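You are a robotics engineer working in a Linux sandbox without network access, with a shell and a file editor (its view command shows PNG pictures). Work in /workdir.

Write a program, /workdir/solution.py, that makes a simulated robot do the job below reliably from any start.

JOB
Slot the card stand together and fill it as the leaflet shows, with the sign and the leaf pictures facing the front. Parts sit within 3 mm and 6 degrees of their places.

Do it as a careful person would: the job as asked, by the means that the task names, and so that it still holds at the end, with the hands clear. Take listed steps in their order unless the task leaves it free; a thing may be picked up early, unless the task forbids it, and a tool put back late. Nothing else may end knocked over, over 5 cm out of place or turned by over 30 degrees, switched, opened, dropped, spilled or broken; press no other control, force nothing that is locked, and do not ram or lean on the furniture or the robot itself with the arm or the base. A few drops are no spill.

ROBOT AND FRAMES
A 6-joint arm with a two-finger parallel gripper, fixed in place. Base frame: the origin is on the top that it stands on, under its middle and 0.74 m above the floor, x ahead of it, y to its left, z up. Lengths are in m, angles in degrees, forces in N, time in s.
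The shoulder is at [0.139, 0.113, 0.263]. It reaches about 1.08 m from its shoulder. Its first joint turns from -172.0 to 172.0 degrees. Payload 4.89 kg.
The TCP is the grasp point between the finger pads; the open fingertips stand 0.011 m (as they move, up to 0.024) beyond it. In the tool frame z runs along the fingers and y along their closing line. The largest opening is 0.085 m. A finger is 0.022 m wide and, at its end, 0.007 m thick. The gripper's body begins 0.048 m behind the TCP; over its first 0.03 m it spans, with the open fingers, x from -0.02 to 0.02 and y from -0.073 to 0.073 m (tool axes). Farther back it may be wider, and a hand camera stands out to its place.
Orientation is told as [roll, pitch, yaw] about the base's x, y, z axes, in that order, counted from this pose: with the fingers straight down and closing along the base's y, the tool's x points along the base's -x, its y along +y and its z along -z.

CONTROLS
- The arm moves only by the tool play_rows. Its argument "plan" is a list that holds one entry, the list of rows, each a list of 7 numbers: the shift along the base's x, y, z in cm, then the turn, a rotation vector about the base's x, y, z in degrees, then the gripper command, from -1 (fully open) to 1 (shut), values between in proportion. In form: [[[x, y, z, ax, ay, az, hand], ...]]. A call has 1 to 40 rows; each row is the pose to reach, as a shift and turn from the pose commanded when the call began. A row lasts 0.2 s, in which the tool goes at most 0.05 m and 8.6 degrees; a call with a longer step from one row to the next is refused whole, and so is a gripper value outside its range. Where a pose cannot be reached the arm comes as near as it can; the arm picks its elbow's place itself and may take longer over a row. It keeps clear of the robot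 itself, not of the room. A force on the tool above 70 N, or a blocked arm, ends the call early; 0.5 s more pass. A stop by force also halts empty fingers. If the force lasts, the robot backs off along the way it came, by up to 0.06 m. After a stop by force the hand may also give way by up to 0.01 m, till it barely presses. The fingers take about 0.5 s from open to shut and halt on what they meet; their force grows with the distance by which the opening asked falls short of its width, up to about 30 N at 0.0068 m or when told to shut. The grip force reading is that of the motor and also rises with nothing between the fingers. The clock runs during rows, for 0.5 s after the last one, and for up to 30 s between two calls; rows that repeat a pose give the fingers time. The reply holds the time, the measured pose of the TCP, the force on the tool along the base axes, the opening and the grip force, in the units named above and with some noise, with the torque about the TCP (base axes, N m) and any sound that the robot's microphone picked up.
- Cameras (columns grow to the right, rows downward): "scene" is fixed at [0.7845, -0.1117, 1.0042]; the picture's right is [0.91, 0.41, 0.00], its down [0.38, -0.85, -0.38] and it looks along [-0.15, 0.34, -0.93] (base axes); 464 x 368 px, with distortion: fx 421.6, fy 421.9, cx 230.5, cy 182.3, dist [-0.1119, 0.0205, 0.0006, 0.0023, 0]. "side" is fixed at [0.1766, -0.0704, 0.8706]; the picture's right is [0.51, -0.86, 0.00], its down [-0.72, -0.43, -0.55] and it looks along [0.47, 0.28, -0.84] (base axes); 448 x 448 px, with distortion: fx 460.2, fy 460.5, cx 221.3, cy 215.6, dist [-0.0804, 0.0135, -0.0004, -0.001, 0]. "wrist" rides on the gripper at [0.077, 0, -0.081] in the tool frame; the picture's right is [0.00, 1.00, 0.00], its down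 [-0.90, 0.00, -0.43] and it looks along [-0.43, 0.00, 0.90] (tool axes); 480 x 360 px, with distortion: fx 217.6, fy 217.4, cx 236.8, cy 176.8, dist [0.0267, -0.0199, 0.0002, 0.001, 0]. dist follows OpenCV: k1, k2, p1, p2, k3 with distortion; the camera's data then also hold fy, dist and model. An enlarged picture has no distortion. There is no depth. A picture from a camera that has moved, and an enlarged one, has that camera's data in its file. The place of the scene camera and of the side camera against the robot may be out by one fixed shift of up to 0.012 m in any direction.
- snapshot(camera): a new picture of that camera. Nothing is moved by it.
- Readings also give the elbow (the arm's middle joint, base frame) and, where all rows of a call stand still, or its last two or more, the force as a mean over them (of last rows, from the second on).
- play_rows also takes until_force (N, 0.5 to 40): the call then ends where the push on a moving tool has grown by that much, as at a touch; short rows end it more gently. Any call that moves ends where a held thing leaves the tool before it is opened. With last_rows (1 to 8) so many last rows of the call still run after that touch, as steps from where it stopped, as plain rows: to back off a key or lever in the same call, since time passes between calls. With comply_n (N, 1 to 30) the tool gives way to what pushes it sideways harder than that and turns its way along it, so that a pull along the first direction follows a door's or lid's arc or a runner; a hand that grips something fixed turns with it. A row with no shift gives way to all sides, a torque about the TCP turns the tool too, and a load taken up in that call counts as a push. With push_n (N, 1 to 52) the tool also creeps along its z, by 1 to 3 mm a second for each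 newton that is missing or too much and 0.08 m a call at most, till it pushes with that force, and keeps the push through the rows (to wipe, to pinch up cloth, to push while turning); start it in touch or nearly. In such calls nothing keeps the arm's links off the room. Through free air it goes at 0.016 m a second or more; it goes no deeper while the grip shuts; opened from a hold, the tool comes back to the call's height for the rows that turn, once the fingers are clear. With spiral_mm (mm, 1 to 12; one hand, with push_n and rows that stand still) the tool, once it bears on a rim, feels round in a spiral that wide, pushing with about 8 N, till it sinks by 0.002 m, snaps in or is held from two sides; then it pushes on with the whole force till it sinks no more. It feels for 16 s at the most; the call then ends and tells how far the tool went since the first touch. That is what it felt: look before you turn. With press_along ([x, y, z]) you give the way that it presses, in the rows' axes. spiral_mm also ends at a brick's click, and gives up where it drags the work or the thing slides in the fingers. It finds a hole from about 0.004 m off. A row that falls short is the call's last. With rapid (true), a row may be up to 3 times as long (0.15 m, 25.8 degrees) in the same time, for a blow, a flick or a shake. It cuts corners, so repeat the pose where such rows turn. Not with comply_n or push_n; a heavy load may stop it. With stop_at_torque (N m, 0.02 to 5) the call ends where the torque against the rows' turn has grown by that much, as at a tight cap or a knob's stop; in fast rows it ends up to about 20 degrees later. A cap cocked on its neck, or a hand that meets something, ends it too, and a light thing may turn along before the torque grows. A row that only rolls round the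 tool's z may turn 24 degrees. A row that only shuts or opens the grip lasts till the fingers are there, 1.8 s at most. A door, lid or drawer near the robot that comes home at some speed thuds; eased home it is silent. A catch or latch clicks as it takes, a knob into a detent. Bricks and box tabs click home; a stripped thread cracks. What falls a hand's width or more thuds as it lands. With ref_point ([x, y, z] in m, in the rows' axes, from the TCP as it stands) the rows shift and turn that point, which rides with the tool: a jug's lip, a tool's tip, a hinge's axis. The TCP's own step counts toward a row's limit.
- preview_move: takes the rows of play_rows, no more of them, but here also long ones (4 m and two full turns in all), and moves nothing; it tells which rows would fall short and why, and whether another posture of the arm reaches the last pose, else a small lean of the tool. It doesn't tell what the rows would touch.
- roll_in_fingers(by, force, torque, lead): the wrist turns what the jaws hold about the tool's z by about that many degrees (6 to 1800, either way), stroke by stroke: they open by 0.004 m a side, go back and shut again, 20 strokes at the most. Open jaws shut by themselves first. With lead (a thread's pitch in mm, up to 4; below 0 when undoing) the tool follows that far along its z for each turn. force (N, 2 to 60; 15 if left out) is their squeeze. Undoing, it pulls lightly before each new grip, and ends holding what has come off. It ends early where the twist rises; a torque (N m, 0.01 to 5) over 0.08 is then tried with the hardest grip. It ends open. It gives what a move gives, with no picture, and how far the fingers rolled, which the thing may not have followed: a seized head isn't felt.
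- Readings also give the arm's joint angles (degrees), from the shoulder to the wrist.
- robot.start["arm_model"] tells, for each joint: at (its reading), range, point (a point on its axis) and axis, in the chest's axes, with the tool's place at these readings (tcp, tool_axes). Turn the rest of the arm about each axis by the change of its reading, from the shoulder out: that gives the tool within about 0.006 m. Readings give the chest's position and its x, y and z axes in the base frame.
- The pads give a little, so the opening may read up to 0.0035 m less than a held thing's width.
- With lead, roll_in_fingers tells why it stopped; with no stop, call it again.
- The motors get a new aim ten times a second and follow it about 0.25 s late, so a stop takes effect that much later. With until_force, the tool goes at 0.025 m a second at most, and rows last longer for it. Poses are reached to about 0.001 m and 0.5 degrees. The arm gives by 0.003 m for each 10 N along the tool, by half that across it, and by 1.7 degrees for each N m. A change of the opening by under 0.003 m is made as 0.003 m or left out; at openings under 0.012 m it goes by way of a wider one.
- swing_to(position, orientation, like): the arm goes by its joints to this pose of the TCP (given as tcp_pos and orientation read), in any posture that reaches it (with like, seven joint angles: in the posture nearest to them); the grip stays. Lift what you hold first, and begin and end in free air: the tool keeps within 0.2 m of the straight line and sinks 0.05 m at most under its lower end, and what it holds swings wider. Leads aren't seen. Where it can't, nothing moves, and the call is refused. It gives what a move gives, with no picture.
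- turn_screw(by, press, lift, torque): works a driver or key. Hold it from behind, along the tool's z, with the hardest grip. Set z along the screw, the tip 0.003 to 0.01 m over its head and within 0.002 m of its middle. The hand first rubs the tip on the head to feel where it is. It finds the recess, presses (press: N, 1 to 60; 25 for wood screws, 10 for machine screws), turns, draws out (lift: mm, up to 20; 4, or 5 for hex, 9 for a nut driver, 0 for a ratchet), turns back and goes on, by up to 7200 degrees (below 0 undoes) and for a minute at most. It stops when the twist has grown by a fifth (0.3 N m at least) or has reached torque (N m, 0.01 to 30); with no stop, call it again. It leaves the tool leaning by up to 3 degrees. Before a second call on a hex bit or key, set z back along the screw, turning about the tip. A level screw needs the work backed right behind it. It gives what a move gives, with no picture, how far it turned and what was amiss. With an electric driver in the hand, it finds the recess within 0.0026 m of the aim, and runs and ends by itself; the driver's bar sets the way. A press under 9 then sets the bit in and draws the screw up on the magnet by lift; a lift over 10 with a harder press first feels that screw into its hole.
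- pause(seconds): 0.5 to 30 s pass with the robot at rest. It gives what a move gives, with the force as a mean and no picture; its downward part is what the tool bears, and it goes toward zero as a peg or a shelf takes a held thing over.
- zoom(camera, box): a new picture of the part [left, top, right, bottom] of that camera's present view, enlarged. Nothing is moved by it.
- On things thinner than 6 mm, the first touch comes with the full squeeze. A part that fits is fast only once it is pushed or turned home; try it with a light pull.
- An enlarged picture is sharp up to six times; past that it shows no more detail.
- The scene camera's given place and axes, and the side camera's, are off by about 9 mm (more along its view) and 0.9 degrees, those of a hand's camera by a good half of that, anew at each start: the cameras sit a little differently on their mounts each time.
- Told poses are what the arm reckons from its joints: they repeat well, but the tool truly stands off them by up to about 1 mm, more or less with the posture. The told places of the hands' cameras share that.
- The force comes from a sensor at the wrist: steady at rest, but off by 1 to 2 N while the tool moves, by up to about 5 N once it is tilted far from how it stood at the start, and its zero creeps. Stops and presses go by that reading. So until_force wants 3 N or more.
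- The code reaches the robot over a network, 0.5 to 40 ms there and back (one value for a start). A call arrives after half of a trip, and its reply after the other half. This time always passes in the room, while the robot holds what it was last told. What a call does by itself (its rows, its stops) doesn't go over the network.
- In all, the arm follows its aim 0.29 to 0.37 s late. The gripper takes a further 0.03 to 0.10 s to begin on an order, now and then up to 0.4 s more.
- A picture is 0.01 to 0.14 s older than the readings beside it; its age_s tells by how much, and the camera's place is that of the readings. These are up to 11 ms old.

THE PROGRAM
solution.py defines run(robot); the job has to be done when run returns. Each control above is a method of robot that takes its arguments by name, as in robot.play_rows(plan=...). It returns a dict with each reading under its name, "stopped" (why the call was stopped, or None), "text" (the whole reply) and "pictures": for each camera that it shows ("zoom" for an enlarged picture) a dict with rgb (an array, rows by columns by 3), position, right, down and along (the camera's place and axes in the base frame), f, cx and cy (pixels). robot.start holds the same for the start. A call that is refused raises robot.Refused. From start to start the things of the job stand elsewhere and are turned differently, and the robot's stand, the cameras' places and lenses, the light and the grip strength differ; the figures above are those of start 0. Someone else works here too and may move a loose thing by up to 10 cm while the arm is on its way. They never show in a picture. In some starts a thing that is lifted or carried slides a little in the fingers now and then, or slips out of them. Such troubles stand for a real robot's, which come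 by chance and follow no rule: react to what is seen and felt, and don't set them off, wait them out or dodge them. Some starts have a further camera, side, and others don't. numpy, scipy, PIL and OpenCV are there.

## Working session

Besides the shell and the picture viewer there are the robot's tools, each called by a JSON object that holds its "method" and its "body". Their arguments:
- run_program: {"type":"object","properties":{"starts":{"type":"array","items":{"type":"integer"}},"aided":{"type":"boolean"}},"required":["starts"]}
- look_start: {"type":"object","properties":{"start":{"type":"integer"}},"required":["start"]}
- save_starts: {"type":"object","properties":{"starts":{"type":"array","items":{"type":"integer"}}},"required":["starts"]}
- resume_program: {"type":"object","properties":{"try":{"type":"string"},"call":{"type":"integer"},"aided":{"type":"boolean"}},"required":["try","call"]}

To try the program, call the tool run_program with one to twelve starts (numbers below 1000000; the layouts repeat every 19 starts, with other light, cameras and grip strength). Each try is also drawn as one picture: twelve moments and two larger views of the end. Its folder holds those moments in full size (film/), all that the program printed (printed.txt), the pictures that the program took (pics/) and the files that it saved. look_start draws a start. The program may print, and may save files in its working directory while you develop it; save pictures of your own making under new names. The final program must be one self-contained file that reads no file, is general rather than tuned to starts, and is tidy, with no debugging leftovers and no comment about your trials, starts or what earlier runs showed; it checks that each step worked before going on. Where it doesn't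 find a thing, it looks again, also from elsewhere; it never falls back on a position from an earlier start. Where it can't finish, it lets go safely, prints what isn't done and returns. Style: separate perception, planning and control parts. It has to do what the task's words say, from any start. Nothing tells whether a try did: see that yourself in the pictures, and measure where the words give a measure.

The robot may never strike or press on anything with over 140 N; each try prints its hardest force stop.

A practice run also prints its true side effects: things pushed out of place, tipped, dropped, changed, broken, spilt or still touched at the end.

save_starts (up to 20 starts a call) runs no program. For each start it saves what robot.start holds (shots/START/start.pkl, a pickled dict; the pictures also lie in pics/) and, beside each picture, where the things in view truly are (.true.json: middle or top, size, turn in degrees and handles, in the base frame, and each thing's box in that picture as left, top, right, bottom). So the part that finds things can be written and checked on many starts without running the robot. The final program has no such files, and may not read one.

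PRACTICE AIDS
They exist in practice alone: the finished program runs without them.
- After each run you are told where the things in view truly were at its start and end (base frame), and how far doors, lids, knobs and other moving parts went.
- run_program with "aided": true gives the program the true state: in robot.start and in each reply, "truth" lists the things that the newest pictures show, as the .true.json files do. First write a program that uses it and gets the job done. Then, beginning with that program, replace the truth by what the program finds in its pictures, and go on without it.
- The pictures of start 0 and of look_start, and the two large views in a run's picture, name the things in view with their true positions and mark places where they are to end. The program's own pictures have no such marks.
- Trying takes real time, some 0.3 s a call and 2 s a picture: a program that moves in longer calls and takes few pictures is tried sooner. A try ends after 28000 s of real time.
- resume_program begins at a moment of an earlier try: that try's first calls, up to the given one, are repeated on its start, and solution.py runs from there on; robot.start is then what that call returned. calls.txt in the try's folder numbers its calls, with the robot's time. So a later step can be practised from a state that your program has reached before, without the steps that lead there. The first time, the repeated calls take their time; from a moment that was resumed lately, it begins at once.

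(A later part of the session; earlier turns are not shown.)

```bash
cd /workdir; ls; wc -l src/*; cat build.sh; cat ed.py; cat rec.py; cat drop.py
```

```text
__pycache__
build.sh
cal1.py
cal2.py
cal3.py
dev.py
devb.py
devfit.py
drop.py
ed.py
explib.py
he0.npy
heldset.py
mont.py
pics
r1.py
rec.py
runs
shots
solution.py
src
src_v1
start0
t1.py
t10.py
t11.py
t12.py
t13.py
t14.py
t15.py
t16.py
t17.py
t18.py
t19.py
t2.py
t20.py
t21.py
t22.py
t23.py
t24.py
t25.py
t26.py
t27.py
t28.py
t29.py
t3.py
t30.py
t31.py
t4.py
t5.py
t6.py
t7.py
t8.py
t9.py
tr.sh
x1.py
   22 src/0_head.py
  215 src/1_geometry.py
  254 src/2_kit.py
  276 src/3_view.py
  379 src/4_search.py
  344 src/5_plan.py
  105 src/6_control.py
  323 src/7_job.py
 1918 total
#!/bin/bash
cd /workdir; cat src/[0-9]*.py "$@" > solution.py; python -m py_compile solution.py && wc -l solution.py
def edit(f,*pairs):
    s=open(f).read()
    for a,b in pairs:
        assert s.count(a)==1,(f,a,s.count(a))
        s=s.replace(a,b)
    open(f,'w').write(s)
def between(f,a,b,new):
    s=open(f).read(); i=s.index(a); j=len(s) if b is None else s.index(b,i)
    open(f,'w').write(s[:i]+new+s[j:])


# ---- development recorder ----
import pickle as _pk, time as _tm, traceback as _tb
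_LOG=[]; _TR=open('trace.txt','w')
np.set_printoptions(precision=2,suppress=True,linewidth=200)
def _f(T): return str(np.r_[T[:3,3]*1000,turn_of(T)/DEG])
def _t(*a): print(f'[{len(_LOG)-1}]',*a,file=_TR,flush=True)
class _Rec:
    def __init__(s, robot):
        s._r=robot; s.start=robot.start; s.Refused=robot.Refused; _LOG.append(('start',{},robot.start))
    def __getattr__(s,n):
        def call(**k):
            r=getattr(s._r,n)(**k); _LOG.append((n,k,r))
            if r.get('stopped') and 'as much as was asked' not in r['stopped']: _t('   STOP',r['stopped'][:150],r.get('tcp_pos'),r.get('force'),r.get('width'))
            for key in r:
                if 'sound' in key or 'hear' in key: _t('   SOUND',key,r[key])
            return r
        return call
def _wrap(owner,name,post=None,pre=None):
    d=globals() if owner is None else None
    if (name not in d) if owner is None else not hasattr(owner,name): return
    fn=d[name] if owner is None else getattr(owner,name)
    def w(*a,**k):
        c=pre(*a,**k) if pre else None
        try: r=fn(*a,**k)
        except Exception as e:
            _t(name,'RAISED',repr(e)); raise
        if post: post(r,c,*a,**k)
        return r
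    if owner is None: d[name]=w
    else: setattr(owner,name,w)
def _ff(f): return 'None' if f is None else f'{f.support:.2f}/{f.count}/{f.merit:.0f}'
_wrap(None,'calibrate',lambda r,c,*a:(np.save('cal.npy',[r[0],r[1].pose]),_t('calibrate',(r[0][:3,3]*1000).round(1),_f(r[1].pose),_ff(r[1]))))
_wrap(None,'find_stand',lambda r,c,b,v,near,ext,*a,**k:_t('  stand',ext,_ff(r),'' if r is None else _f(inverse(near)@r.pose)))
_wrap(None,'fit_held',lambda r,c,p,h,v:_t('  held',_ff(r),len(v),_f(inverse(h)@r.pose)))
def _rel(b,T): return 'None' if T is None else _f(inverse(b.base)@T)
def _att(k,T): return f'c={apply(T,k.middle)*1000} up={T[2,:3]} yaw={yaw_of(T)/DEG:.0f}'
_wrap(None,'find_delivered',lambda r,c,b,p,*a:r is not None and _t('delivered',p.name,_rel(b,r)))
for _n in ('find_fallen','refit_fallen'): _wrap(None,_n,(lambda n:lambda r,c,b,p,*a:(_t('  ',n,p.name,_ff(r),'' if r is None else _att(p.kind,r.pose),f'{_tm.process_time()-c:.0f}s')))(_n),lambda b,p,*a:(_dump(b,p,a),_tm.process_time())[1])
_DUMP=[]
def _dump(b,p,a):
    _DUMP.append(dict(i=len(_LOG)-1,base=b.base,poses=[q.pose for q in b.parts],placed=len(b.placed),holders=[(h.edges,h.solid.planes) for h in b.holders],part=b.parts.index(p),arg=[x for x in a if isinstance(x,np.ndarray)]))
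_wrap(None,'next_move',lambda r,c,k,b,p:_t('  MOVE',None if r is None else (r[0].name,'faces' if r[1].by_faces else 'edges',round(r[1].width*1000),'slants',round(slant(r[0].pose@r[1].tool)/DEG),round(slant(r[2]@r[1].tool)/DEG),'area',round(grip_area(r[0].kind,r[1])*1e6),_att(r[0].kind,inverse(b.base)@r[2])),f'{_tm.process_time()-c:.0f}s'),lambda k,b,p:(_dump(b,p,()),_tm.process_time())[1])
_wrap(Job,'pick',lambda r,c,j,p,g:_t('  picked w',j.arm.width,_f(inverse(c)@p.pose)),lambda j,p,g:(_t('==',p.name,(g.tool[:3,3]*1000).round(),round(slant(g.tool)/DEG)),p.pose)[1])
_wrap(Job,'insert',lambda r,c,j:_t('  insert',len(_LOG)-c,_f(inverse(j.bench.base@j.load.seat)@j.arm.tool@j.held),j.arm.reading['force']),lambda j:len(_LOG))
_wrap(None,'seems_seated',lambda r,c,b,p,v:_t('  seated',r,len(v)))
_wrap(Job,'let_go',None,lambda j:_t('  let go',j.arm.width,'' if j.load is None else _att(j.load.kind,j.arm.tool@j.held),j.arm.reading['force']))
_fs=fit_resting
def fit_resting(*a,**k):
    import sys
    r=_fs(*a,**k); n=sys._getframe(1).f_code.co_name
    if n not in('<listcomp>','fit_all'): _t('    fit',n,_ff(r),_f(inverse(a[1])@r.pose) if n=='seems_seated' else '')
    return r
for _n in ('install','survey'): _wrap(Job,_n)
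_run=run
def run(robot):
    r=_Rec(robot); t=_tm.process_time()
    try: _run(r)
    except Exception: _t(_tb.format_exc()); print(_tb.format_exc()[-400:])
    finally:
        _pk.dump(_LOG,open('log.pkl','wb')); _pk.dump(_DUMP,open('dump.pkl','wb')); print('cpu',round(_tm.process_time()-t),'calls',len(_LOG))

# ---- development: deliberate drops ----
import random as _rnd
_install=Job.install
_PLAN=None
_carry=Job.carry
def _dropping(self):
    global _PLAN
    if _PLAN is None:
        _rnd.seed(int(abs(self.bench.base[0,3])*1e7)+SEED); _PLAN=set(_rnd.sample(range(11),NDROP))
    k=self.bench.parts.index(self.load)
    if k in _PLAN:
        _PLAN.discard(k); arm=self.arm
        hover=self.load.kind.entry+HOVER; drop=-(self.load_points()@self.seat_tool()[2,:3]).min()
        goal=lifted(arm.kinematics,raised(self.seat_tool(),hover),self.bench.top()+HOVER+drop)
        P=path_poses(arm.tool,route(arm.kinematics,arm.tool,goal,hand_outline(0,self.load_points()),self.bench.top()+HOVER),30*MM,6*DEG)
        n=_rnd.randint(2,len(P)); arm.play(P[:n]+P[n-1:n])
        _t('DROP',self.load.name,n,len(P),arm.tool[:3,3]*1000)
        arm.set_opening(arm.width+8*MM); arm.opening=0; arm.play([arm.tool]*5); raise Setback('dropped')
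    _carry(self)
Job.carry=_dropping
SEED,NDROP=0,4
```

```bash
cd /workdir; cat src/0_head.py src/1_geometry.py src/2_kit.py
```

```text
"""Slot the card stand together and fill it as its leaflet shows.

Perception fits polyhedral models of the parts to edges in the pictures, planning picks grasps
and paths that the arm reaches without touching anything, and control plays them with force
guards. Lengths are in metres and angles in radians unless a name says otherwise; a pose is a
4 x 4 matrix.
"""
import copy
import itertools
from dataclasses import dataclass, field, replace
from functools import cached_property, lru_cache

import cv2
import numpy as np
from scipy.ndimage import gaussian_filter1d
from scipy.optimize import least_squares
from scipy.spatial import ConvexHull
from scipy.spatial.transform import Rotation

MM = 0.001
DEG = np.pi / 180


# ======================================================================================
# Geometry
# ======================================================================================

def pose(position=(0, 0, 0), turn=(0, 0, 0)):
    """The pose with this position and rotation vector."""
    result = np.eye(4)
    result[:3, :3] = cv2.Rodrigues(np.array(turn, float))[0]
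    result[:3, 3] = position
    return result


def pose_from(position, y, z):
    """The pose with this position and these two axes."""
    result = pose(position)
    result[:3, :3] = np.array([np.cross(y, z), y, z]).T
    return result


def shifted(frame, shift):
    """A pose moved along the axes that it is given in."""
    return pose(shift) @ frame


def raised(frame, height):
    return shifted(frame, [0, 0, height])


def backed_off(tool, distance):
    return tool @ pose([0, 0, -distance])


def inverse(frame):
    result = np.eye(4)
    result[:3, :3] = frame[:3, :3].T
    result[:3, 3] = -frame[:3, :3].T @ frame[:3, 3]
    return result


def apply(frame, points):
    return np.asarray(points) @ frame[:3, :3].T + frame[:3, 3]


def turn_of(frame):
    return Rotation.from_matrix(frame[:3, :3]).as_rotvec()


def yaw_of(frame):
    return np.arctan2(frame[1, 0], frame[0, 0])


def levelled(frame):
    return pose(frame[:3, 3], [0, 0, yaw_of(frame)])


def gap(first, second):
    """Distance and angle between two poses."""
    change = inverse(first) @ second
    return np.linalg.norm(change[:3, 3]), np.linalg.norm(turn_of(change))


def blend(first, second, share):
    """The pose that share of the way from one pose to another."""
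    result = pose(turn=share * turn_of(second @ inverse(first))) @ first
    result[:3, 3] = first[:3, 3] + share * (second[:3, 3] - first[:3, 3])
    return result


def unit(vectors):
    return vectors / np.maximum(np.linalg.norm(vectors, axis=-1, keepdims=True), 1e-12)


def frame_along(position, direction):
    """A pose at this position with its x along the direction."""
    axis = unit(np.cross([1, 0, 0], direction) + [0, 0, 1e-9])
    return pose(position, axis * np.arccos(np.clip(direction[0], -1, 1)))


def grid(*axes):
    """All combinations of the values along these axes, one to a row."""
    return np.stack(np.meshgrid(*axes, indexing="ij"), -1).reshape(-1, len(axes))


def steps(reach, step):
    """Evenly spaced values from -reach to reach, zero among them."""
    count = int(round(reach / step))
    return step * np.arange(-count, count + 1)


class Solid:
    """A union of convex pieces, each a set of half spaces (normal, offset)."""
    PLANES = 12

    def __init__(self, planes=None):
        self.planes = np.zeros((0, self.PLANES, 4)) if planes is None else planes

    @classmethod
    def hull(cls, points):
        planes = np.unique(ConvexHull(points).equations.round(7), axis=0)
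        return cls(np.resize(planes, (cls.PLANES, 4))[None])

    @classmethod
    def box(cls, low, high):
        return cls.hull(grid(*zip(low, high)))

    @classmethod
    def union(cls, solids):
        return cls(np.concatenate([cls().planes] + [solid.planes for solid in solids]))

    def at(self, frame):
        normals = self.planes[..., :3] @ frame[:3, :3].T
        offsets = self.planes[..., 3] - normals @ frame[:3, 3]
        return Solid(np.concatenate([normals, offsets[..., None]], -1))

    def heights(self, points):
        """How far each point lies outside each plane of each piece."""
        return np.tensordot(points, self.planes[..., :3], (-1, -1)) + self.planes[..., 3]

    def clearance(self, points):
        """A lower bound on each point's distance from the solid; negative inside it."""
        return self.heights(points).max(-1).min(-1, initial=np.inf)

    def hides(self, points, eye):
        """Which points have the solid between them and the eye."""
        start, end = self.heights(points), self.heights(eye)
        crossing = start / np.where(abs(start - end) < 1e-12, 1e-12, start - end)
        enters = np.where(start > 0, np.where(end > 0, 2, crossing), 0).max(-1)
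        leaves = np.where((start <= 0) & (end > 0), crossing, 1).min(-1)
        return (enters < leaves).any(-1)


class Shape:
    """Points on a part's edges, and the solid that the part fills.

    For each point, `edges` holds its place, the edge's direction, the normals of the two faces
    that meet there, and the vectors that span these two faces. The edges are rounded by `radius`.
    """

    def __init__(self, edges, solid, radius=0.0):
        self.edges, self.solid, self.radius = edges, solid, radius
        self.points, self.tangents = edges[:, 0], edges[:, 1]
        self.normals, self.spans = edges[:, 2:4], edges[:, 4:6]

    @classmethod
    def union(cls, shapes):
        return cls(np.concatenate([shape.edges for shape in shapes]),
                   Solid.union(shape.solid for shape in shapes))

    @property
    def directions(self):
        """The axis that each point's edge runs most nearly along."""
        return abs(self.tangents).argmax(1)

    def at(self, frame):
        edges = self.edges @ frame[:3, :3].T
        edges[:, 0] += frame[:3, 3]
        return Shape(edges, self.solid.at(frame), self.radius)

    def only(self, chosen):
        return Shape(self.edges[chosen], self.solid, self.radius)

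    def seen_from(self, eye):
        """The shape with its points moved to where the rounded edges show from there."""
        corner = self.normals.sum(1)
        sight = eye - self.points
        grazing = unit(np.cross(self.tangents, sight))
        grazing *= np.sign((grazing * corner).sum(1))[:, None]
        crease = (np.einsum("nfk,nk->nf", self.normals, sight) > 0).all(1)
        edges = self.edges.copy()
        edges[:, 0] += self.radius * (np.where(crease[:, None], unit(corner), grazing) - corner)
        return Shape(edges, self.solid)


def edge_points(start, end, normals, spans):
    """Rows of Shape.edges along one straight edge."""
    length = np.linalg.norm(end - start)
    count = int(np.clip(length / (3.5 * MM), 4, 24)) if length > 4 * MM else 0
    rim = 1.5 * MM / length
    return [[start + share * (end - start), unit(end - start), *normals, *spans]
            for share in np.linspace(rim, 1 - rim, count)]


def plate(outline, thickness, radius=0.0):
    """A plate in the x-z plane with this anticlockwise outline, which has no overhangs in z."""
    corners = np.array([[x, 0, z] for x, z in outline], float)
    across = np.array([0, thickness, 0])
    runs = np.roll(corners, -1, 0) - corners
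    outward = unit(np.cross([0, 1, 0], runs))
    edges = []
    for i, corner in enumerate(corners):
        for face in (-1, 1):
            start = corner + face * across / 2
            edges += edge_points(start, start + runs[i], [outward[i], face * unit(across)],
                                 [-face * across, -10 * MM * outward[i]])
        if np.cross(runs[i - 1], runs[i])[1] < 0:
            edges += edge_points(corner - across / 2, corner + across / 2,
                                 [outward[i - 1], outward[i]], [-runs[i - 1], runs[i]])
    cuts = np.unique(corners[abs(runs[:, 0]) < 1e-9, 0].round(7))
    pieces = []
    for left, right in zip(cuts, cuts[1:]):
        column = []
        for corner, run in zip(corners, runs):
            low, high = sorted([corner[0], corner[0] + run[0]])
            if min(high, right) - max(low, left) > 1e-6:
                column += [corner + run * (x - corner[0]) / run[0]
                           for x in (max(low, left), min(high, right))]
        pieces.append(Solid.hull(np.vstack([column - across / 2, column + across / 2])))
    return Shape(np.array(edges), Solid.union(pieces), radius)


def block(length, thickness, height, radius=0.0):
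    end = length / 2
    return plate([(-end, 0), (end, 0), (end, height), (-end, height)], thickness, radius)


# ======================================================================================
# The kit and its leaflet
# ======================================================================================
# A part's own frame lies at the middle of its foot with z up. Sides, rails and boxes run along
# their x; a side rises toward +x, and the front of the base, a rail or a box is at -y.

PLY = 6 * MM
BASE_WIDTH, BASE_DEPTH, BASE_HEIGHT = 160 * MM, 163 * MM, 30 * MM
SLOT_WIDTH = 6.5 * MM
SLOT_PLAY = 0.35 * MM
SIDE_OFFSET, SIDE_SETBACK = 36 * MM, 7 * MM
SIDE_LENGTH, SIDE_HEIGHT = 130 * MM, 132 * MM
TABS = ((-51.5 * MM, -33.5 * MM), (13.5 * MM, 49.5 * MM))
TAB_DEPTH = 11 * MM
FIRST_NOTCH, STEP_RUN, STEP_RISE = -53 * MM, 26 * MM, 20 * MM
NOTCH_FLOOR, NOTCH_DEPTH, NOTCH_WIDTH = 20 * MM, 12 * MM, 6.7 * MM
LEAD_IN = 1.5 * MM
RAIL_LENGTH, RAIL_HEIGHT, RAIL_CORNER, RAIL_NOTCH = 136 * MM, 60 * MM, 5 * MM, 8 * MM
BOX_LENGTH, BOX_THICKNESS, BOX_HEIGHT = 108 * MM, 15 * MM, 78 * MM
PLY_RADIUS, BOX_RADIUS = 0.3 * MM, 1.4 * MM
HOLDER_HEIGHT, BATTEN = 16 * MM, 5 * MM


def base_shape():
    up = np.array([0, 0, 1.0])
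    half = np.array([BASE_WIDTH / 2, BASE_DEPTH / 2])
    rims = [(-half, half, 9 * MM, 1)]
    for x, (front, back) in itertools.product((-SIDE_OFFSET, SIDE_OFFSET), TABS):
        rims.append(([x - SLOT_WIDTH / 2, SIDE_SETBACK + front - SLOT_PLAY],
                     [x + SLOT_WIDTH / 2, SIDE_SETBACK + back + SLOT_PLAY], 0, -1))
    edges = []
    for low, high, rounding, outside in rims:
        corners = np.array([[low[0], low[1], BASE_HEIGHT], [high[0], low[1], BASE_HEIGHT],
                            [high[0], high[1], BASE_HEIGHT], [low[0], high[1], BASE_HEIGHT]])
        for start, end in zip(corners, np.roll(corners, -1, 0)):
            along = unit(end - start)
            wall = outside * np.cross(along, up)
            edges += edge_points(start + rounding * along, end - rounding * along,
                                 [up, wall], [-20 * MM * wall, -20 * MM * up])
    return Shape(np.array(edges), Solid.box([*-half, 0], [*half, BASE_HEIGHT]))


def side_shape():
    end = SIDE_LENGTH / 2
    outline = [(-end, TAB_DEPTH)]
    for front, back in TABS:
        outline += [(front, TAB_DEPTH), (front, 0), (back, 0), (back, TAB_DEPTH)]
    outline += [(end, TAB_DEPTH), (end, SIDE_HEIGHT)]
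    for level in range(4, -1, -1):
        front = FIRST_NOTCH + level * STEP_RUN - NOTCH_WIDTH / 2
        back = front + NOTCH_WIDTH
        floor = NOTCH_FLOOR + level * STEP_RISE
        low, high = floor + NOTCH_DEPTH, floor + NOTCH_DEPTH + STEP_RISE
        outline += [(back + LEAD_IN, high), (back, high - LEAD_IN), (back, floor),
                    (front, floor), (front, low - LEAD_IN), (front - LEAD_IN, low)]
    return plate(outline + [(-end, NOTCH_FLOOR + NOTCH_DEPTH)], PLY, PLY_RADIUS)


def rail_shape():
    end = RAIL_LENGTH / 2
    outline = [(-end, 0)]
    for middle in (-SIDE_OFFSET, SIDE_OFFSET):
        left, right = middle - NOTCH_WIDTH / 2, middle + NOTCH_WIDTH / 2
        outline += [(left, 0), (left, RAIL_NOTCH), (right, RAIL_NOTCH), (right, 0)]
    outline += [(end, 0), (end, RAIL_HEIGHT - RAIL_CORNER), (end - RAIL_CORNER, RAIL_HEIGHT),
                (RAIL_CORNER - end, RAIL_HEIGHT), (-end, RAIL_HEIGHT - RAIL_CORNER)]
    return plate(outline, PLY, PLY_RADIUS)


def holder_shape(length, height, thickness):
    """The two battens between which a part of this thickness stands when it is delivered."""
    batten = block(length, BATTEN, height)
    return Shape.union([batten.at(pose([0, side * (thickness + 1 * MM + BATTEN) / 2, 0])) for side in (-1, 1)])


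@dataclass(eq=False)
class Kind:
    """What parts of one shape have in common."""
    shape: Shape
    holder: Shape
    entry: float  # how far above its place on the stand it may first meet the stand
    pinch: tuple  # x and z of the point on its faces that the fingertips go down to

    @cached_property
    def size(self):
        return np.ptp(self.shape.points, axis=0)

    @property
    def slotted(self):
        return self.size[1] < SLOT_WIDTH

    @property
    def symmetric(self):
        return self.pinch[0] == 0

    @cached_property
    def exposed(self):
        """Its shape without the edges that a holder would cover."""
        x, _, z = self.shape.points.T
        return self.shape.only((z > HOLDER_HEIGHT) | (abs(x) > 0.44 * self.size[0]))

    @cached_property
    def corners(self):
        return self.shape.points[ConvexHull(self.shape.points).vertices]

    @property
    def middle(self):
        return np.array([0, 0, self.size[2] / 2])

    def outline(self, face):
        """The edges round its front (-1) or back (1) face."""
        return self.shape.only(self.shape.normals[:, 1, 1] * face > 0.9)

    def turned_over(self, frame, axis):
        """A pose turned by half about an axis through the part's middle."""
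        middle = pose(self.middle)
        return frame @ middle @ pose(turn=np.pi * np.eye(3)[axis]) @ inverse(middle)


SIDE = Kind(side_shape(), holder_shape(100 * MM, 18 * MM, PLY), TAB_DEPTH, (10 * MM, 58 * MM))
RAIL = Kind(rail_shape(), holder_shape(50 * MM, 14 * MM, PLY), NOTCH_DEPTH + STEP_RISE, (0, RAIL_HEIGHT - 20 * MM))
BOX = Kind(block(BOX_LENGTH, BOX_THICKNESS, BOX_HEIGHT, BOX_RADIUS), holder_shape(60 * MM, 18 * MM, BOX_THICKNESS),
           RAIL_HEIGHT - RAIL_NOTCH - NOTCH_DEPTH, (0, BOX_HEIGHT - 18 * MM))


@dataclass(eq=False)
class Part:
    """A part of the kit, with what is known of its whereabouts."""
    name: str
    kind: Kind
    colour: str
    seat: np.ndarray  # its place on the finished stand, in the base's frame
    pose: np.ndarray = None
    hints: list = field(default_factory=list)  # positions near which it was lost

    @property
    def shape(self):
        return self.kind.shape

    @property
    def printed(self):
        return self.colour != "wood"


def leaflet():
    """The parts in the order in which the leaflet puts them on the base."""
    foot = BASE_HEIGHT - TAB_DEPTH

    def notch(level):
        return np.array([0, SIDE_SETBACK + FIRST_NOTCH + level * STEP_RUN, foot + NOTCH_FLOOR + level * STEP_RISE])

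    parts = [Part(f"{name} stepped side", SIDE, "wood", pose([x, SIDE_SETBACK, foot], [0, 0, 90 * DEG]))
             for name, x in (("right", SIDE_OFFSET), ("left", -SIDE_OFFSET))]
    parts += [Part(f"plain rail {level}" if level else "sign rail", RAIL, "wood" if level else "teal",
                   pose(notch(level) - [0, 0, RAIL_NOTCH])) for level in range(5)]
    parts += [Part(f"{colour} card box", BOX, colour, pose(notch(level) + [0, STEP_RUN / 2, NOTCH_DEPTH + STEP_RISE]))
              for level, colour in enumerate(("red", "yellow", "green", "purple"))]
    return parts


class Bench:
    """What is known of the things on the table."""

    def __init__(self):
        self.base_shape = base_shape()
        self.base = None
        self.parts = leaflet()
        self.placed = []
        self.holders = []

    @property
    def floor(self):
        return self.base[2, 3]

    def pose_of(self, part):
        return self.base @ part.seat if part in self.placed else part.pose

    def is_seated(self, part, frame):
        """Whether a part at this pose is in its place on the stand, with some tolerance to spare."""
        middle = pose(part.kind.middle)
        ways = [frame] if part.printed or not part.kind.symmetric else [frame, part.kind.turned_over(frame, 2)]
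        gaps = [gap(way @ middle, self.base @ part.seat @ middle) for way in ways]
        return any(distance < 2.5 * MM and angle < 4 * DEG for distance, angle in gaps)

    def frame(self):
        """The base with the slotted parts on it so far, in the base's frame."""
        parts = [part.shape.at(part.seat) for part in self.placed if part.kind.slotted]
        return Shape.union([self.base_shape] + parts)

    def stand(self):
        """The same with the boxes on it as well, which hide some of its edges."""
        frame = self.frame()
        boxes = [part.shape.solid.at(part.seat) for part in self.placed if not part.kind.slotted]
        return Shape(frame.edges, Solid.union([frame.solid] + boxes))

    def things(self, *without):
        """All that has been found, but for these parts."""
        parts = [part.shape.at(self.pose_of(part)) for part in self.parts
                 if part not in without and self.pose_of(part) is not None]
        return Shape.union([self.base_shape.at(self.base)] + self.holders + parts)

    def top(self):
        """The height of the tallest thing that the kit puts in the hand's way."""
        return max(self.floor + SIDE_HEIGHT, self.things().points[:, 2].max())

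    def ground(self):
        """The corners, in the base's frame, of the level area that the kit was laid out on."""
        points = apply(inverse(self.base), Shape.union([self.base_shape.at(self.base)] + self.holders).points)
        return points[:, :2].min(0) - 20 * MM, points[:, :2].max(0) + 20 * MM


# ======================================================================================
# The hand
# ======================================================================================

FULL_OPENING, FINGER_WIDTH = 85 * MM, 22 * MM
FINGERS_DOWN = np.diag([-1.0, 1, -1, 1])
CAMERA_PLACE, CAMERA_SLANT = np.array([77, 0, -81]) * MM, 25.5 * DEG
CAMERA_CORNER = np.array([105, 0, -75]) * MM


def fingertip(opening):
    """How far the fingertips stand beyond the TCP."""
    return 24 * MM - 13 * MM * (opening / FULL_OPENING) ** 2.6


@lru_cache
def finger_hulls(opening):
    """Corner points of the convex pieces of the fingers and the palm, in the tool frame."""
    def band(half_width, inner, outer, *heights):
        return MM * grid([-half_width, half_width], [inner, outer], heights)

    pad, tip = opening / 2 / MM, fingertip(opening) / MM
    pieces = [band(11.5, pad, pad + 8, tip - 38, tip),
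              band(8, pad + 7, pad + 15, tip - 42, tip - 9),
              np.vstack([band(14, pad + 7, pad + 28, tip - 39), band(14, 52, 66 + pad / 5, -55)]),
              np.vstack([band(20, pad + 3, pad + 21, tip - 42), band(20, 5, 22, -70)]),
              band(24, 0, 40, -90, -48)]
    return np.array([piece * [1, side, 1] for piece in pieces for side in (-1, 1)])


@lru_cache
def finger_solid(opening):
    return Solid.union(Solid.hull(piece) for piece in finger_hulls(opening))


def pinched(held):
    """A part's pose in the tool's frame once the pads have squared up and centred its faces."""
    normal = held[:3, 1] * np.sign(held[1, 1])
    result = held.copy()
    result[:3, :3] = pose(turn=np.cross(normal, [0, 1, 0]))[:3, :3] @ held[:3, :3]
    result[1, 3] = 0
    return result
```

```bash
cd /workdir; cat src/3_view.py
```

```text
# ======================================================================================
# Perception: pictures and model fitting
# ======================================================================================

GAMMA = 2.2
DIRECTIONS = 12
COLOURS = {  # hue from and to in degrees, saturation from and to
    "wood": (6, 58, 0.14, 0.72), "red": (-22, 12, 0.5, 1), "yellow": (35, 62, 0.6, 1),
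    "green": (70, 145, 0.28, 1), "purple": (255, 325, 0.28, 1), "teal": (150, 202, 0.27, 1)}


def distance_to(mask):
    return cv2.distanceTransform((~mask).astype(np.uint8), cv2.DIST_L2, 3)


def direction_bin(normals):
    return np.round(np.arctan2(normals[..., 1], normals[..., 0]) * DIRECTIONS / np.pi).astype(int) % DIRECTIONS


def told_pose(picture):
    axes = np.array([picture["right"], picture["down"], picture["along"]], float).T
    return pose(picture["position"], Rotation.from_matrix(axes).as_rotvec())


class View:
    """A picture with its camera; a hand camera and the fingers in its way ride on a tool pose."""

    def __init__(self, picture, tool=None, camera=np.eye(4), fingers=Solid()):
        self.tool = told_pose(picture) if tool is None else tool
        self.pose = self.tool @ camera
        self.blind = fingers.at(self.tool)
        self.rgb = np.ascontiguousarray(picture["rgb"])
        self.size = np.array(self.rgb.shape[1::-1])
        self.focal = np.array([picture["f"], picture.get("fy", picture["f"])], float)
        self.centre = np.array([picture["cx"], picture["cy"]], float)
        self.lens = np.array(picture.get("dist", np.zeros(5)), float)
        self.explained = np.full(self.rgb.shape[:2], np.nan, np.float32)

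    @property
    def eye(self):
        return self.pose[:3, 3]

    def pixels(self, seen):
        """Where points given in the camera's own frame lie in the picture."""
        flat = np.clip(seen[..., :2] / np.maximum(seen[..., 2:], 1e-4), -1.6, 1.6)
        if self.lens.any():
            k1, k2, p1, p2, k3 = self.lens
            x, y = flat[..., 0], flat[..., 1]
            r2 = np.minimum(x * x + y * y, 2.2)
            scale = 1 + r2 * (k1 + r2 * (k2 + r2 * k3))
            flat = np.stack([x * scale + 2 * p1 * x * y + p2 * (r2 + 2 * x * x),
                             y * scale + 2 * p2 * x * y + p1 * (r2 + 2 * y * y)], -1)
        return flat * self.focal + self.centre

    def project(self, points):
        return self.pixels(apply(inverse(self.pose), points))

    def rays(self, pixels):
        """The lines of sight through these pixels, leaving the lens's distortion aside."""
        flat = (pixels - self.centre) / self.focal
        return unit(flat @ self.pose[:3, :2].T + self.pose[:3, 2])

    def contains(self, pixels, border=0):
        return ((pixels >= border) & (pixels <= self.size - 1 - border)).all(-1)

    def look_up(self, image, pixels):
        """The values of an image, or a stack of them, at the nearest pixels."""
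        column, row = np.moveaxis(np.clip(np.round(pixels), 0, self.size - 1).astype(int), -1, 0)
        return image[..., row, column]

    @cached_property
    def hsv(self):
        return cv2.cvtColor(cv2.GaussianBlur(self.rgb.astype(np.float32) / 255, (0, 0), 0.7), cv2.COLOR_RGB2HSV)

    def coloured(self, *colours):
        """Which pixels have one of these colours."""
        hue, saturation, value = np.moveaxis(self.hsv, -1, 0)
        return np.any([((hue - first) % 360 < last - first) & (saturation >= palest) & (saturation <= deepest)
                       for first, last, palest, deepest in map(COLOURS.get, colours)], 0) & (value > 0.1)

    @cached_property
    def edge_distances(self):
        """For each direction, the distance in pixels to the nearest edge of a coloured thing."""
        smooth = cv2.GaussianBlur(self.rgb.astype(np.float32), (0, 0), 0.8)
        slopes = np.stack([cv2.Sobel(smooth, cv2.CV_32F, 1, 0), cv2.Sobel(smooth, cv2.CV_32F, 0, 1)], -1)
        channel = (slopes ** 2).sum(-1).argmax(-1)
        slopes = np.take_along_axis(slopes, channel[..., None, None], 2)[:, :, 0]
        edges = cv2.Canny(slopes[..., 0].astype(np.int16), slopes[..., 1].astype(np.int16),
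                          26, 44, L2gradient=True) > 0
        edges &= distance_to(self.coloured(*COLOURS)) < 2.5
        bins = direction_bin(slopes)
        edges &= ~((bins - self.explained + 1) % DIRECTIONS <= 2)
        return np.array([distance_to(edges & ((bins - k + 1) % DIRECTIONS <= 2)) for k in range(DIRECTIONS)])

    def without(self, known):
        """The same view, in which the edges of known things no longer count as edges."""
        shown = known.only(~known.solid.hides(known.points + 0.3 * MM * known.normals.sum(1), self.eye))
        shown = shown.only(self.contains(self.project(shown.points)))
        starts, ends = (self.project(shown.points + way * shown.tangents).round().astype(int).tolist()
                        for way in (-3 * MM, 3 * MM))
        view = copy.copy(self)
        vars(view).pop("edge_distances", None)
        view.explained = self.explained.copy()
        for start, end, direction in zip(starts, ends, direction_bin(self.across(shown.points, shown.tangents)[1])):
            cv2.line(view.explained, start, end, int(direction), 3)
        return view

    def segments(self, zone, count):
        """The end points of the boldest straight edges in front of a zone."""
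        found = [cv2.createLineSegmentDetector().detect(self.rgb[..., channel].copy())[0] for channel in (0, 2)]
        ends = np.concatenate([np.zeros((0, 1, 4))] + [lines for lines in found if lines is not None]).reshape(-1, 2, 2)
        runs = ends[:, 1] - ends[:, 0]
        normals, lengths = unit(runs @ [[0, 1], [-1, 0]]), np.linalg.norm(runs, axis=1)
        pixels = np.linspace(ends[:, 0], ends[:, 1], 9)
        fresh = (self.sees(pixels) & (self.edge_misses(pixels, normals) < 2)).mean(0) > 0.5
        fresh &= (lengths > 12) & zone.hides(self.eye + self.rays(ends.mean(1)), self.eye)
        image = np.log(np.moveaxis(self.rgb, 2, 0) + 20.0)
        rises = (self.look_up(image, pixels + 2 * normals) - self.look_up(image, pixels - 2 * normals)).mean(1)
        boldness = abs(rises).max(0) * np.sqrt(lengths)
        return ends[fresh][np.argsort(-boldness[fresh])[:count]]

    def edge_misses(self, pixels, normals):
        """The distance from each pixel to the nearest edge with about that normal."""
        column, row = np.moveaxis(np.clip(np.round(pixels), 0, self.size - 1).astype(int), -1, 0)
        return self.edge_distances[direction_bin(normals), row, column]

    @cached_property
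    def open_sight(self):
        """Which pixels look past the robot."""
        coarse = grid(np.arange(3, self.size[1], 6), np.arange(3, self.size[0], 6))[:, ::-1]
        hidden = self.blind.hides(self.eye + self.rays(coarse), self.eye).reshape(len(np.unique(coarse[:, 1])), -1)
        hidden = cv2.dilate(hidden.astype(np.uint8), np.ones((3, 3)))
        return cv2.resize(hidden, tuple(self.size), interpolation=cv2.INTER_NEAREST) == 0

    def sees(self, pixels):
        return self.contains(pixels, 2) & self.look_up(self.open_sight, pixels)

    def scale(self, points):
        """Pixels to a metre at these points."""
        return self.focal[0] / np.maximum(apply(inverse(self.pose), points)[..., 2], 1e-3)

    def across(self, points, tangents):
        """The pixels of edge points and the edges' normals in the picture."""
        pixels = self.project(points)
        along = unit(self.project(points + 0.1 * MM * tangents) - pixels)
        return pixels, np.stack([-along[..., 1], along[..., 0]], -1)

    def visible(self, shape, others=Solid()):
        """Which of a placed shape's edge points show as edges of their own."""
        pixels, normals = self.across(shape.points, shape.tangents)
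        sight = unit(self.eye - shape.points)
        squareness = np.einsum("nfk,nk->nf", shape.normals, sight)
        facing = squareness > 0
        widths = abs(np.einsum("nfk,nk->nf", self.project(shape.points[:, None] + shape.spans)
                               - pixels[:, None], normals))
        crowded = ((widths < 3) & (facing.all(1)[:, None] | (facing & (squareness < 0.08)))).any(1)
        end_on = abs((shape.tangents * sight).sum(1)) > 0.992
        shown = facing.any(1) & ~crowded & ~end_on & self.contains(pixels, 4)
        lifted = shape.points[shown] + 0.3 * MM * shape.normals[shown].sum(1)
        shown[shown] = ~Solid.union([shape.solid, others, self.blind]).hides(lifted, self.eye)
        return shown

    def find_edges(self, pixels, normals, reach):
        """Offsets along the normals to the nearest clear edge within reach; NaN if there is none."""
        spacing, flank = 0.5, 5
        half = int(np.ceil(reach / spacing)) + flank + 1
        offsets = spacing * np.arange(-half, half + 1)
        line = pixels[:, None] + offsets[:, None] * normals[:, None]
        along = np.stack([normals[:, 1], -normals[:, 0]], -1)[:, None]
        image = self.rgb.astype(np.float32)
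        profile = np.mean([cv2.remap(image, (line + k * along).astype(np.float32), None,
                                     cv2.INTER_LINEAR, borderMode=cv2.BORDER_REPLICATE)
                           for k in (-1, 0, 1)], 0)
        slope = np.linalg.norm(gaussian_filter1d(profile, 1.6, axis=1, order=1), axis=2) / spacing
        peaks = (slope >= np.roll(slope, 1, 1)) & (slope > np.roll(slope, -1, 1))
        peaks &= (slope > 3) & (abs(offsets) <= reach)
        merit = peaks * np.sqrt(slope) * np.exp(-(offsets / reach) ** 2)
        best = np.clip(merit.argmax(1), flank, 2 * half - flank)
        window = best[:, None] + np.arange(-flank, flank + 1)
        light = (profile[np.arange(len(best))[:, None], window] / 255) ** GAMMA
        step = light[:, -1] - light[:, 0]
        risen = np.einsum("nsc,nc->ns", light - light[:, :1], step) / ((step ** 2).sum(1)[:, None] + 1e-9)
        correction = spacing * (flank + 0.5 - np.clip(risen, -0.2, 1.2).sum(1))
        return np.where(peaks.any(1), offsets[best] + np.clip(correction, -1, 1), np.nan)


@dataclass
class Fit:
    """A fitted pose and how well the pictures bear it out."""
    pose: np.ndarray
    support: float  # the share of the visible edge points that lie on edges
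    count: int  # how many these are
    merit: float  # grows with each point that lies closely on an edge, falls with each that doesn't

    @classmethod
    def judged(cls, frame, errors, directions):
        """The fit with these errors, in units of their noise. Each direction of edge counts alike."""
        errors = np.nan_to_num(abs(errors), nan=9)
        weights = np.minimum(16 / np.bincount(directions)[directions], 1)
        return cls(frame, weights @ (errors < 2.5) / max(weights.sum(), 1), int((errors < 2.5).sum()),
                   weights @ (np.exp(-errors ** 2 / 4) - 0.4))


@dataclass
class Match:
    """Edge points of a shape, and the pixels of the edges that were found for them in a view."""
    view: View
    edges: Shape
    targets: np.ndarray
    normals: np.ndarray
    noise: np.ndarray
    windows: np.ndarray

    def misses(self, part, camera):
        pixels = self.view.pixels(apply(inverse(camera) @ part, self.edges.points))
        return ((pixels - self.targets) * self.normals).sum(1)


def adjust(shape, views, arrange, spread, others=Solid(), reaches=(3 * MM, 1.5 * MM), slack=0.1 * MM):
    """Find the parameters that lay a shape's edges on those in the views.

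    arrange(parameters, view) gives the poses of the shape and of the camera. The parameters
    begin at zero and are expected within `spread`. Edges are sought within each of the `reaches`
    in turn, and last within the `slack` by which model and views may disagree.
    Returns the parameters and the fit.
    """
    spread, slack = np.asarray(spread, float), np.hypot(slack, 0.12 * shape.radius)
    parameters = np.zeros(len(spread))
    left, directions = np.zeros(0), np.zeros(0, int)

    def misses(values):
        return np.concatenate([match.misses(*arrange(values, match.view)) for match in matches])

    for reach in (*reaches, 0):
        matches = []
        for view in views:
            part, view.pose = arrange(parameters, view)
            placed = shape.at(part)
            shown = view.visible(placed, others)
            if shown.any():
                edges = shape.only(shown).seen_from(apply(inverse(part), view.eye))
                placed = edges.at(part)
                pixels, normals = view.across(placed.points, placed.tangents)
                scale = view.scale(placed.points)
                window = max(2.5, max(reach, 2.5 * slack) * np.median(scale))
                targets = pixels + view.find_edges(pixels, normals, window)[:, None] * normals
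                matches.append(Match(view, edges, targets, normals,
                                     np.hypot(0.35, slack * scale), np.full(len(scale), window)))
        if not matches:
            break
        noise = np.concatenate([match.noise for match in matches])
        windows = np.concatenate([match.windows for match in matches])
        for narrowing in (1, 0.7, 0.5, 0.5):
            errors = misses(parameters)
            found = np.isfinite(errors)
            slopes = np.stack([(misses(parameters + 1e-5 * axis) - errors) / 1e-5
                               for axis in np.eye(len(spread))], 1)[found]
            limit = np.maximum(3.5 * noise, 1.5 * narrowing * windows)[found]
            weights = np.maximum(1 - (errors[found] / limit) ** 2, 0) ** 2 / noise[found] ** 2 / 4
            parameters -= np.linalg.solve(slopes.T * weights @ slopes + np.diag(spread ** -2),
                                          slopes.T * weights @ errors[found] + parameters / spread ** 2)
        left = misses(parameters) / noise
        directions = np.concatenate([match.edges.directions for match in matches])
    for view in views:
        part, view.pose = arrange(parameters, view)
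    return parameters, Fit.judged(part, left, directions)


def fit_pose(shape, guess, views, spread, **options):
    """Refine a shape's pose; spread is the leeway along and about the shape's own axes."""
    def arrange(values, view):
        return guess @ pose(values[:3], values[3:]), view.pose

    return adjust(shape, views, arrange, spread, **options)[1]
```

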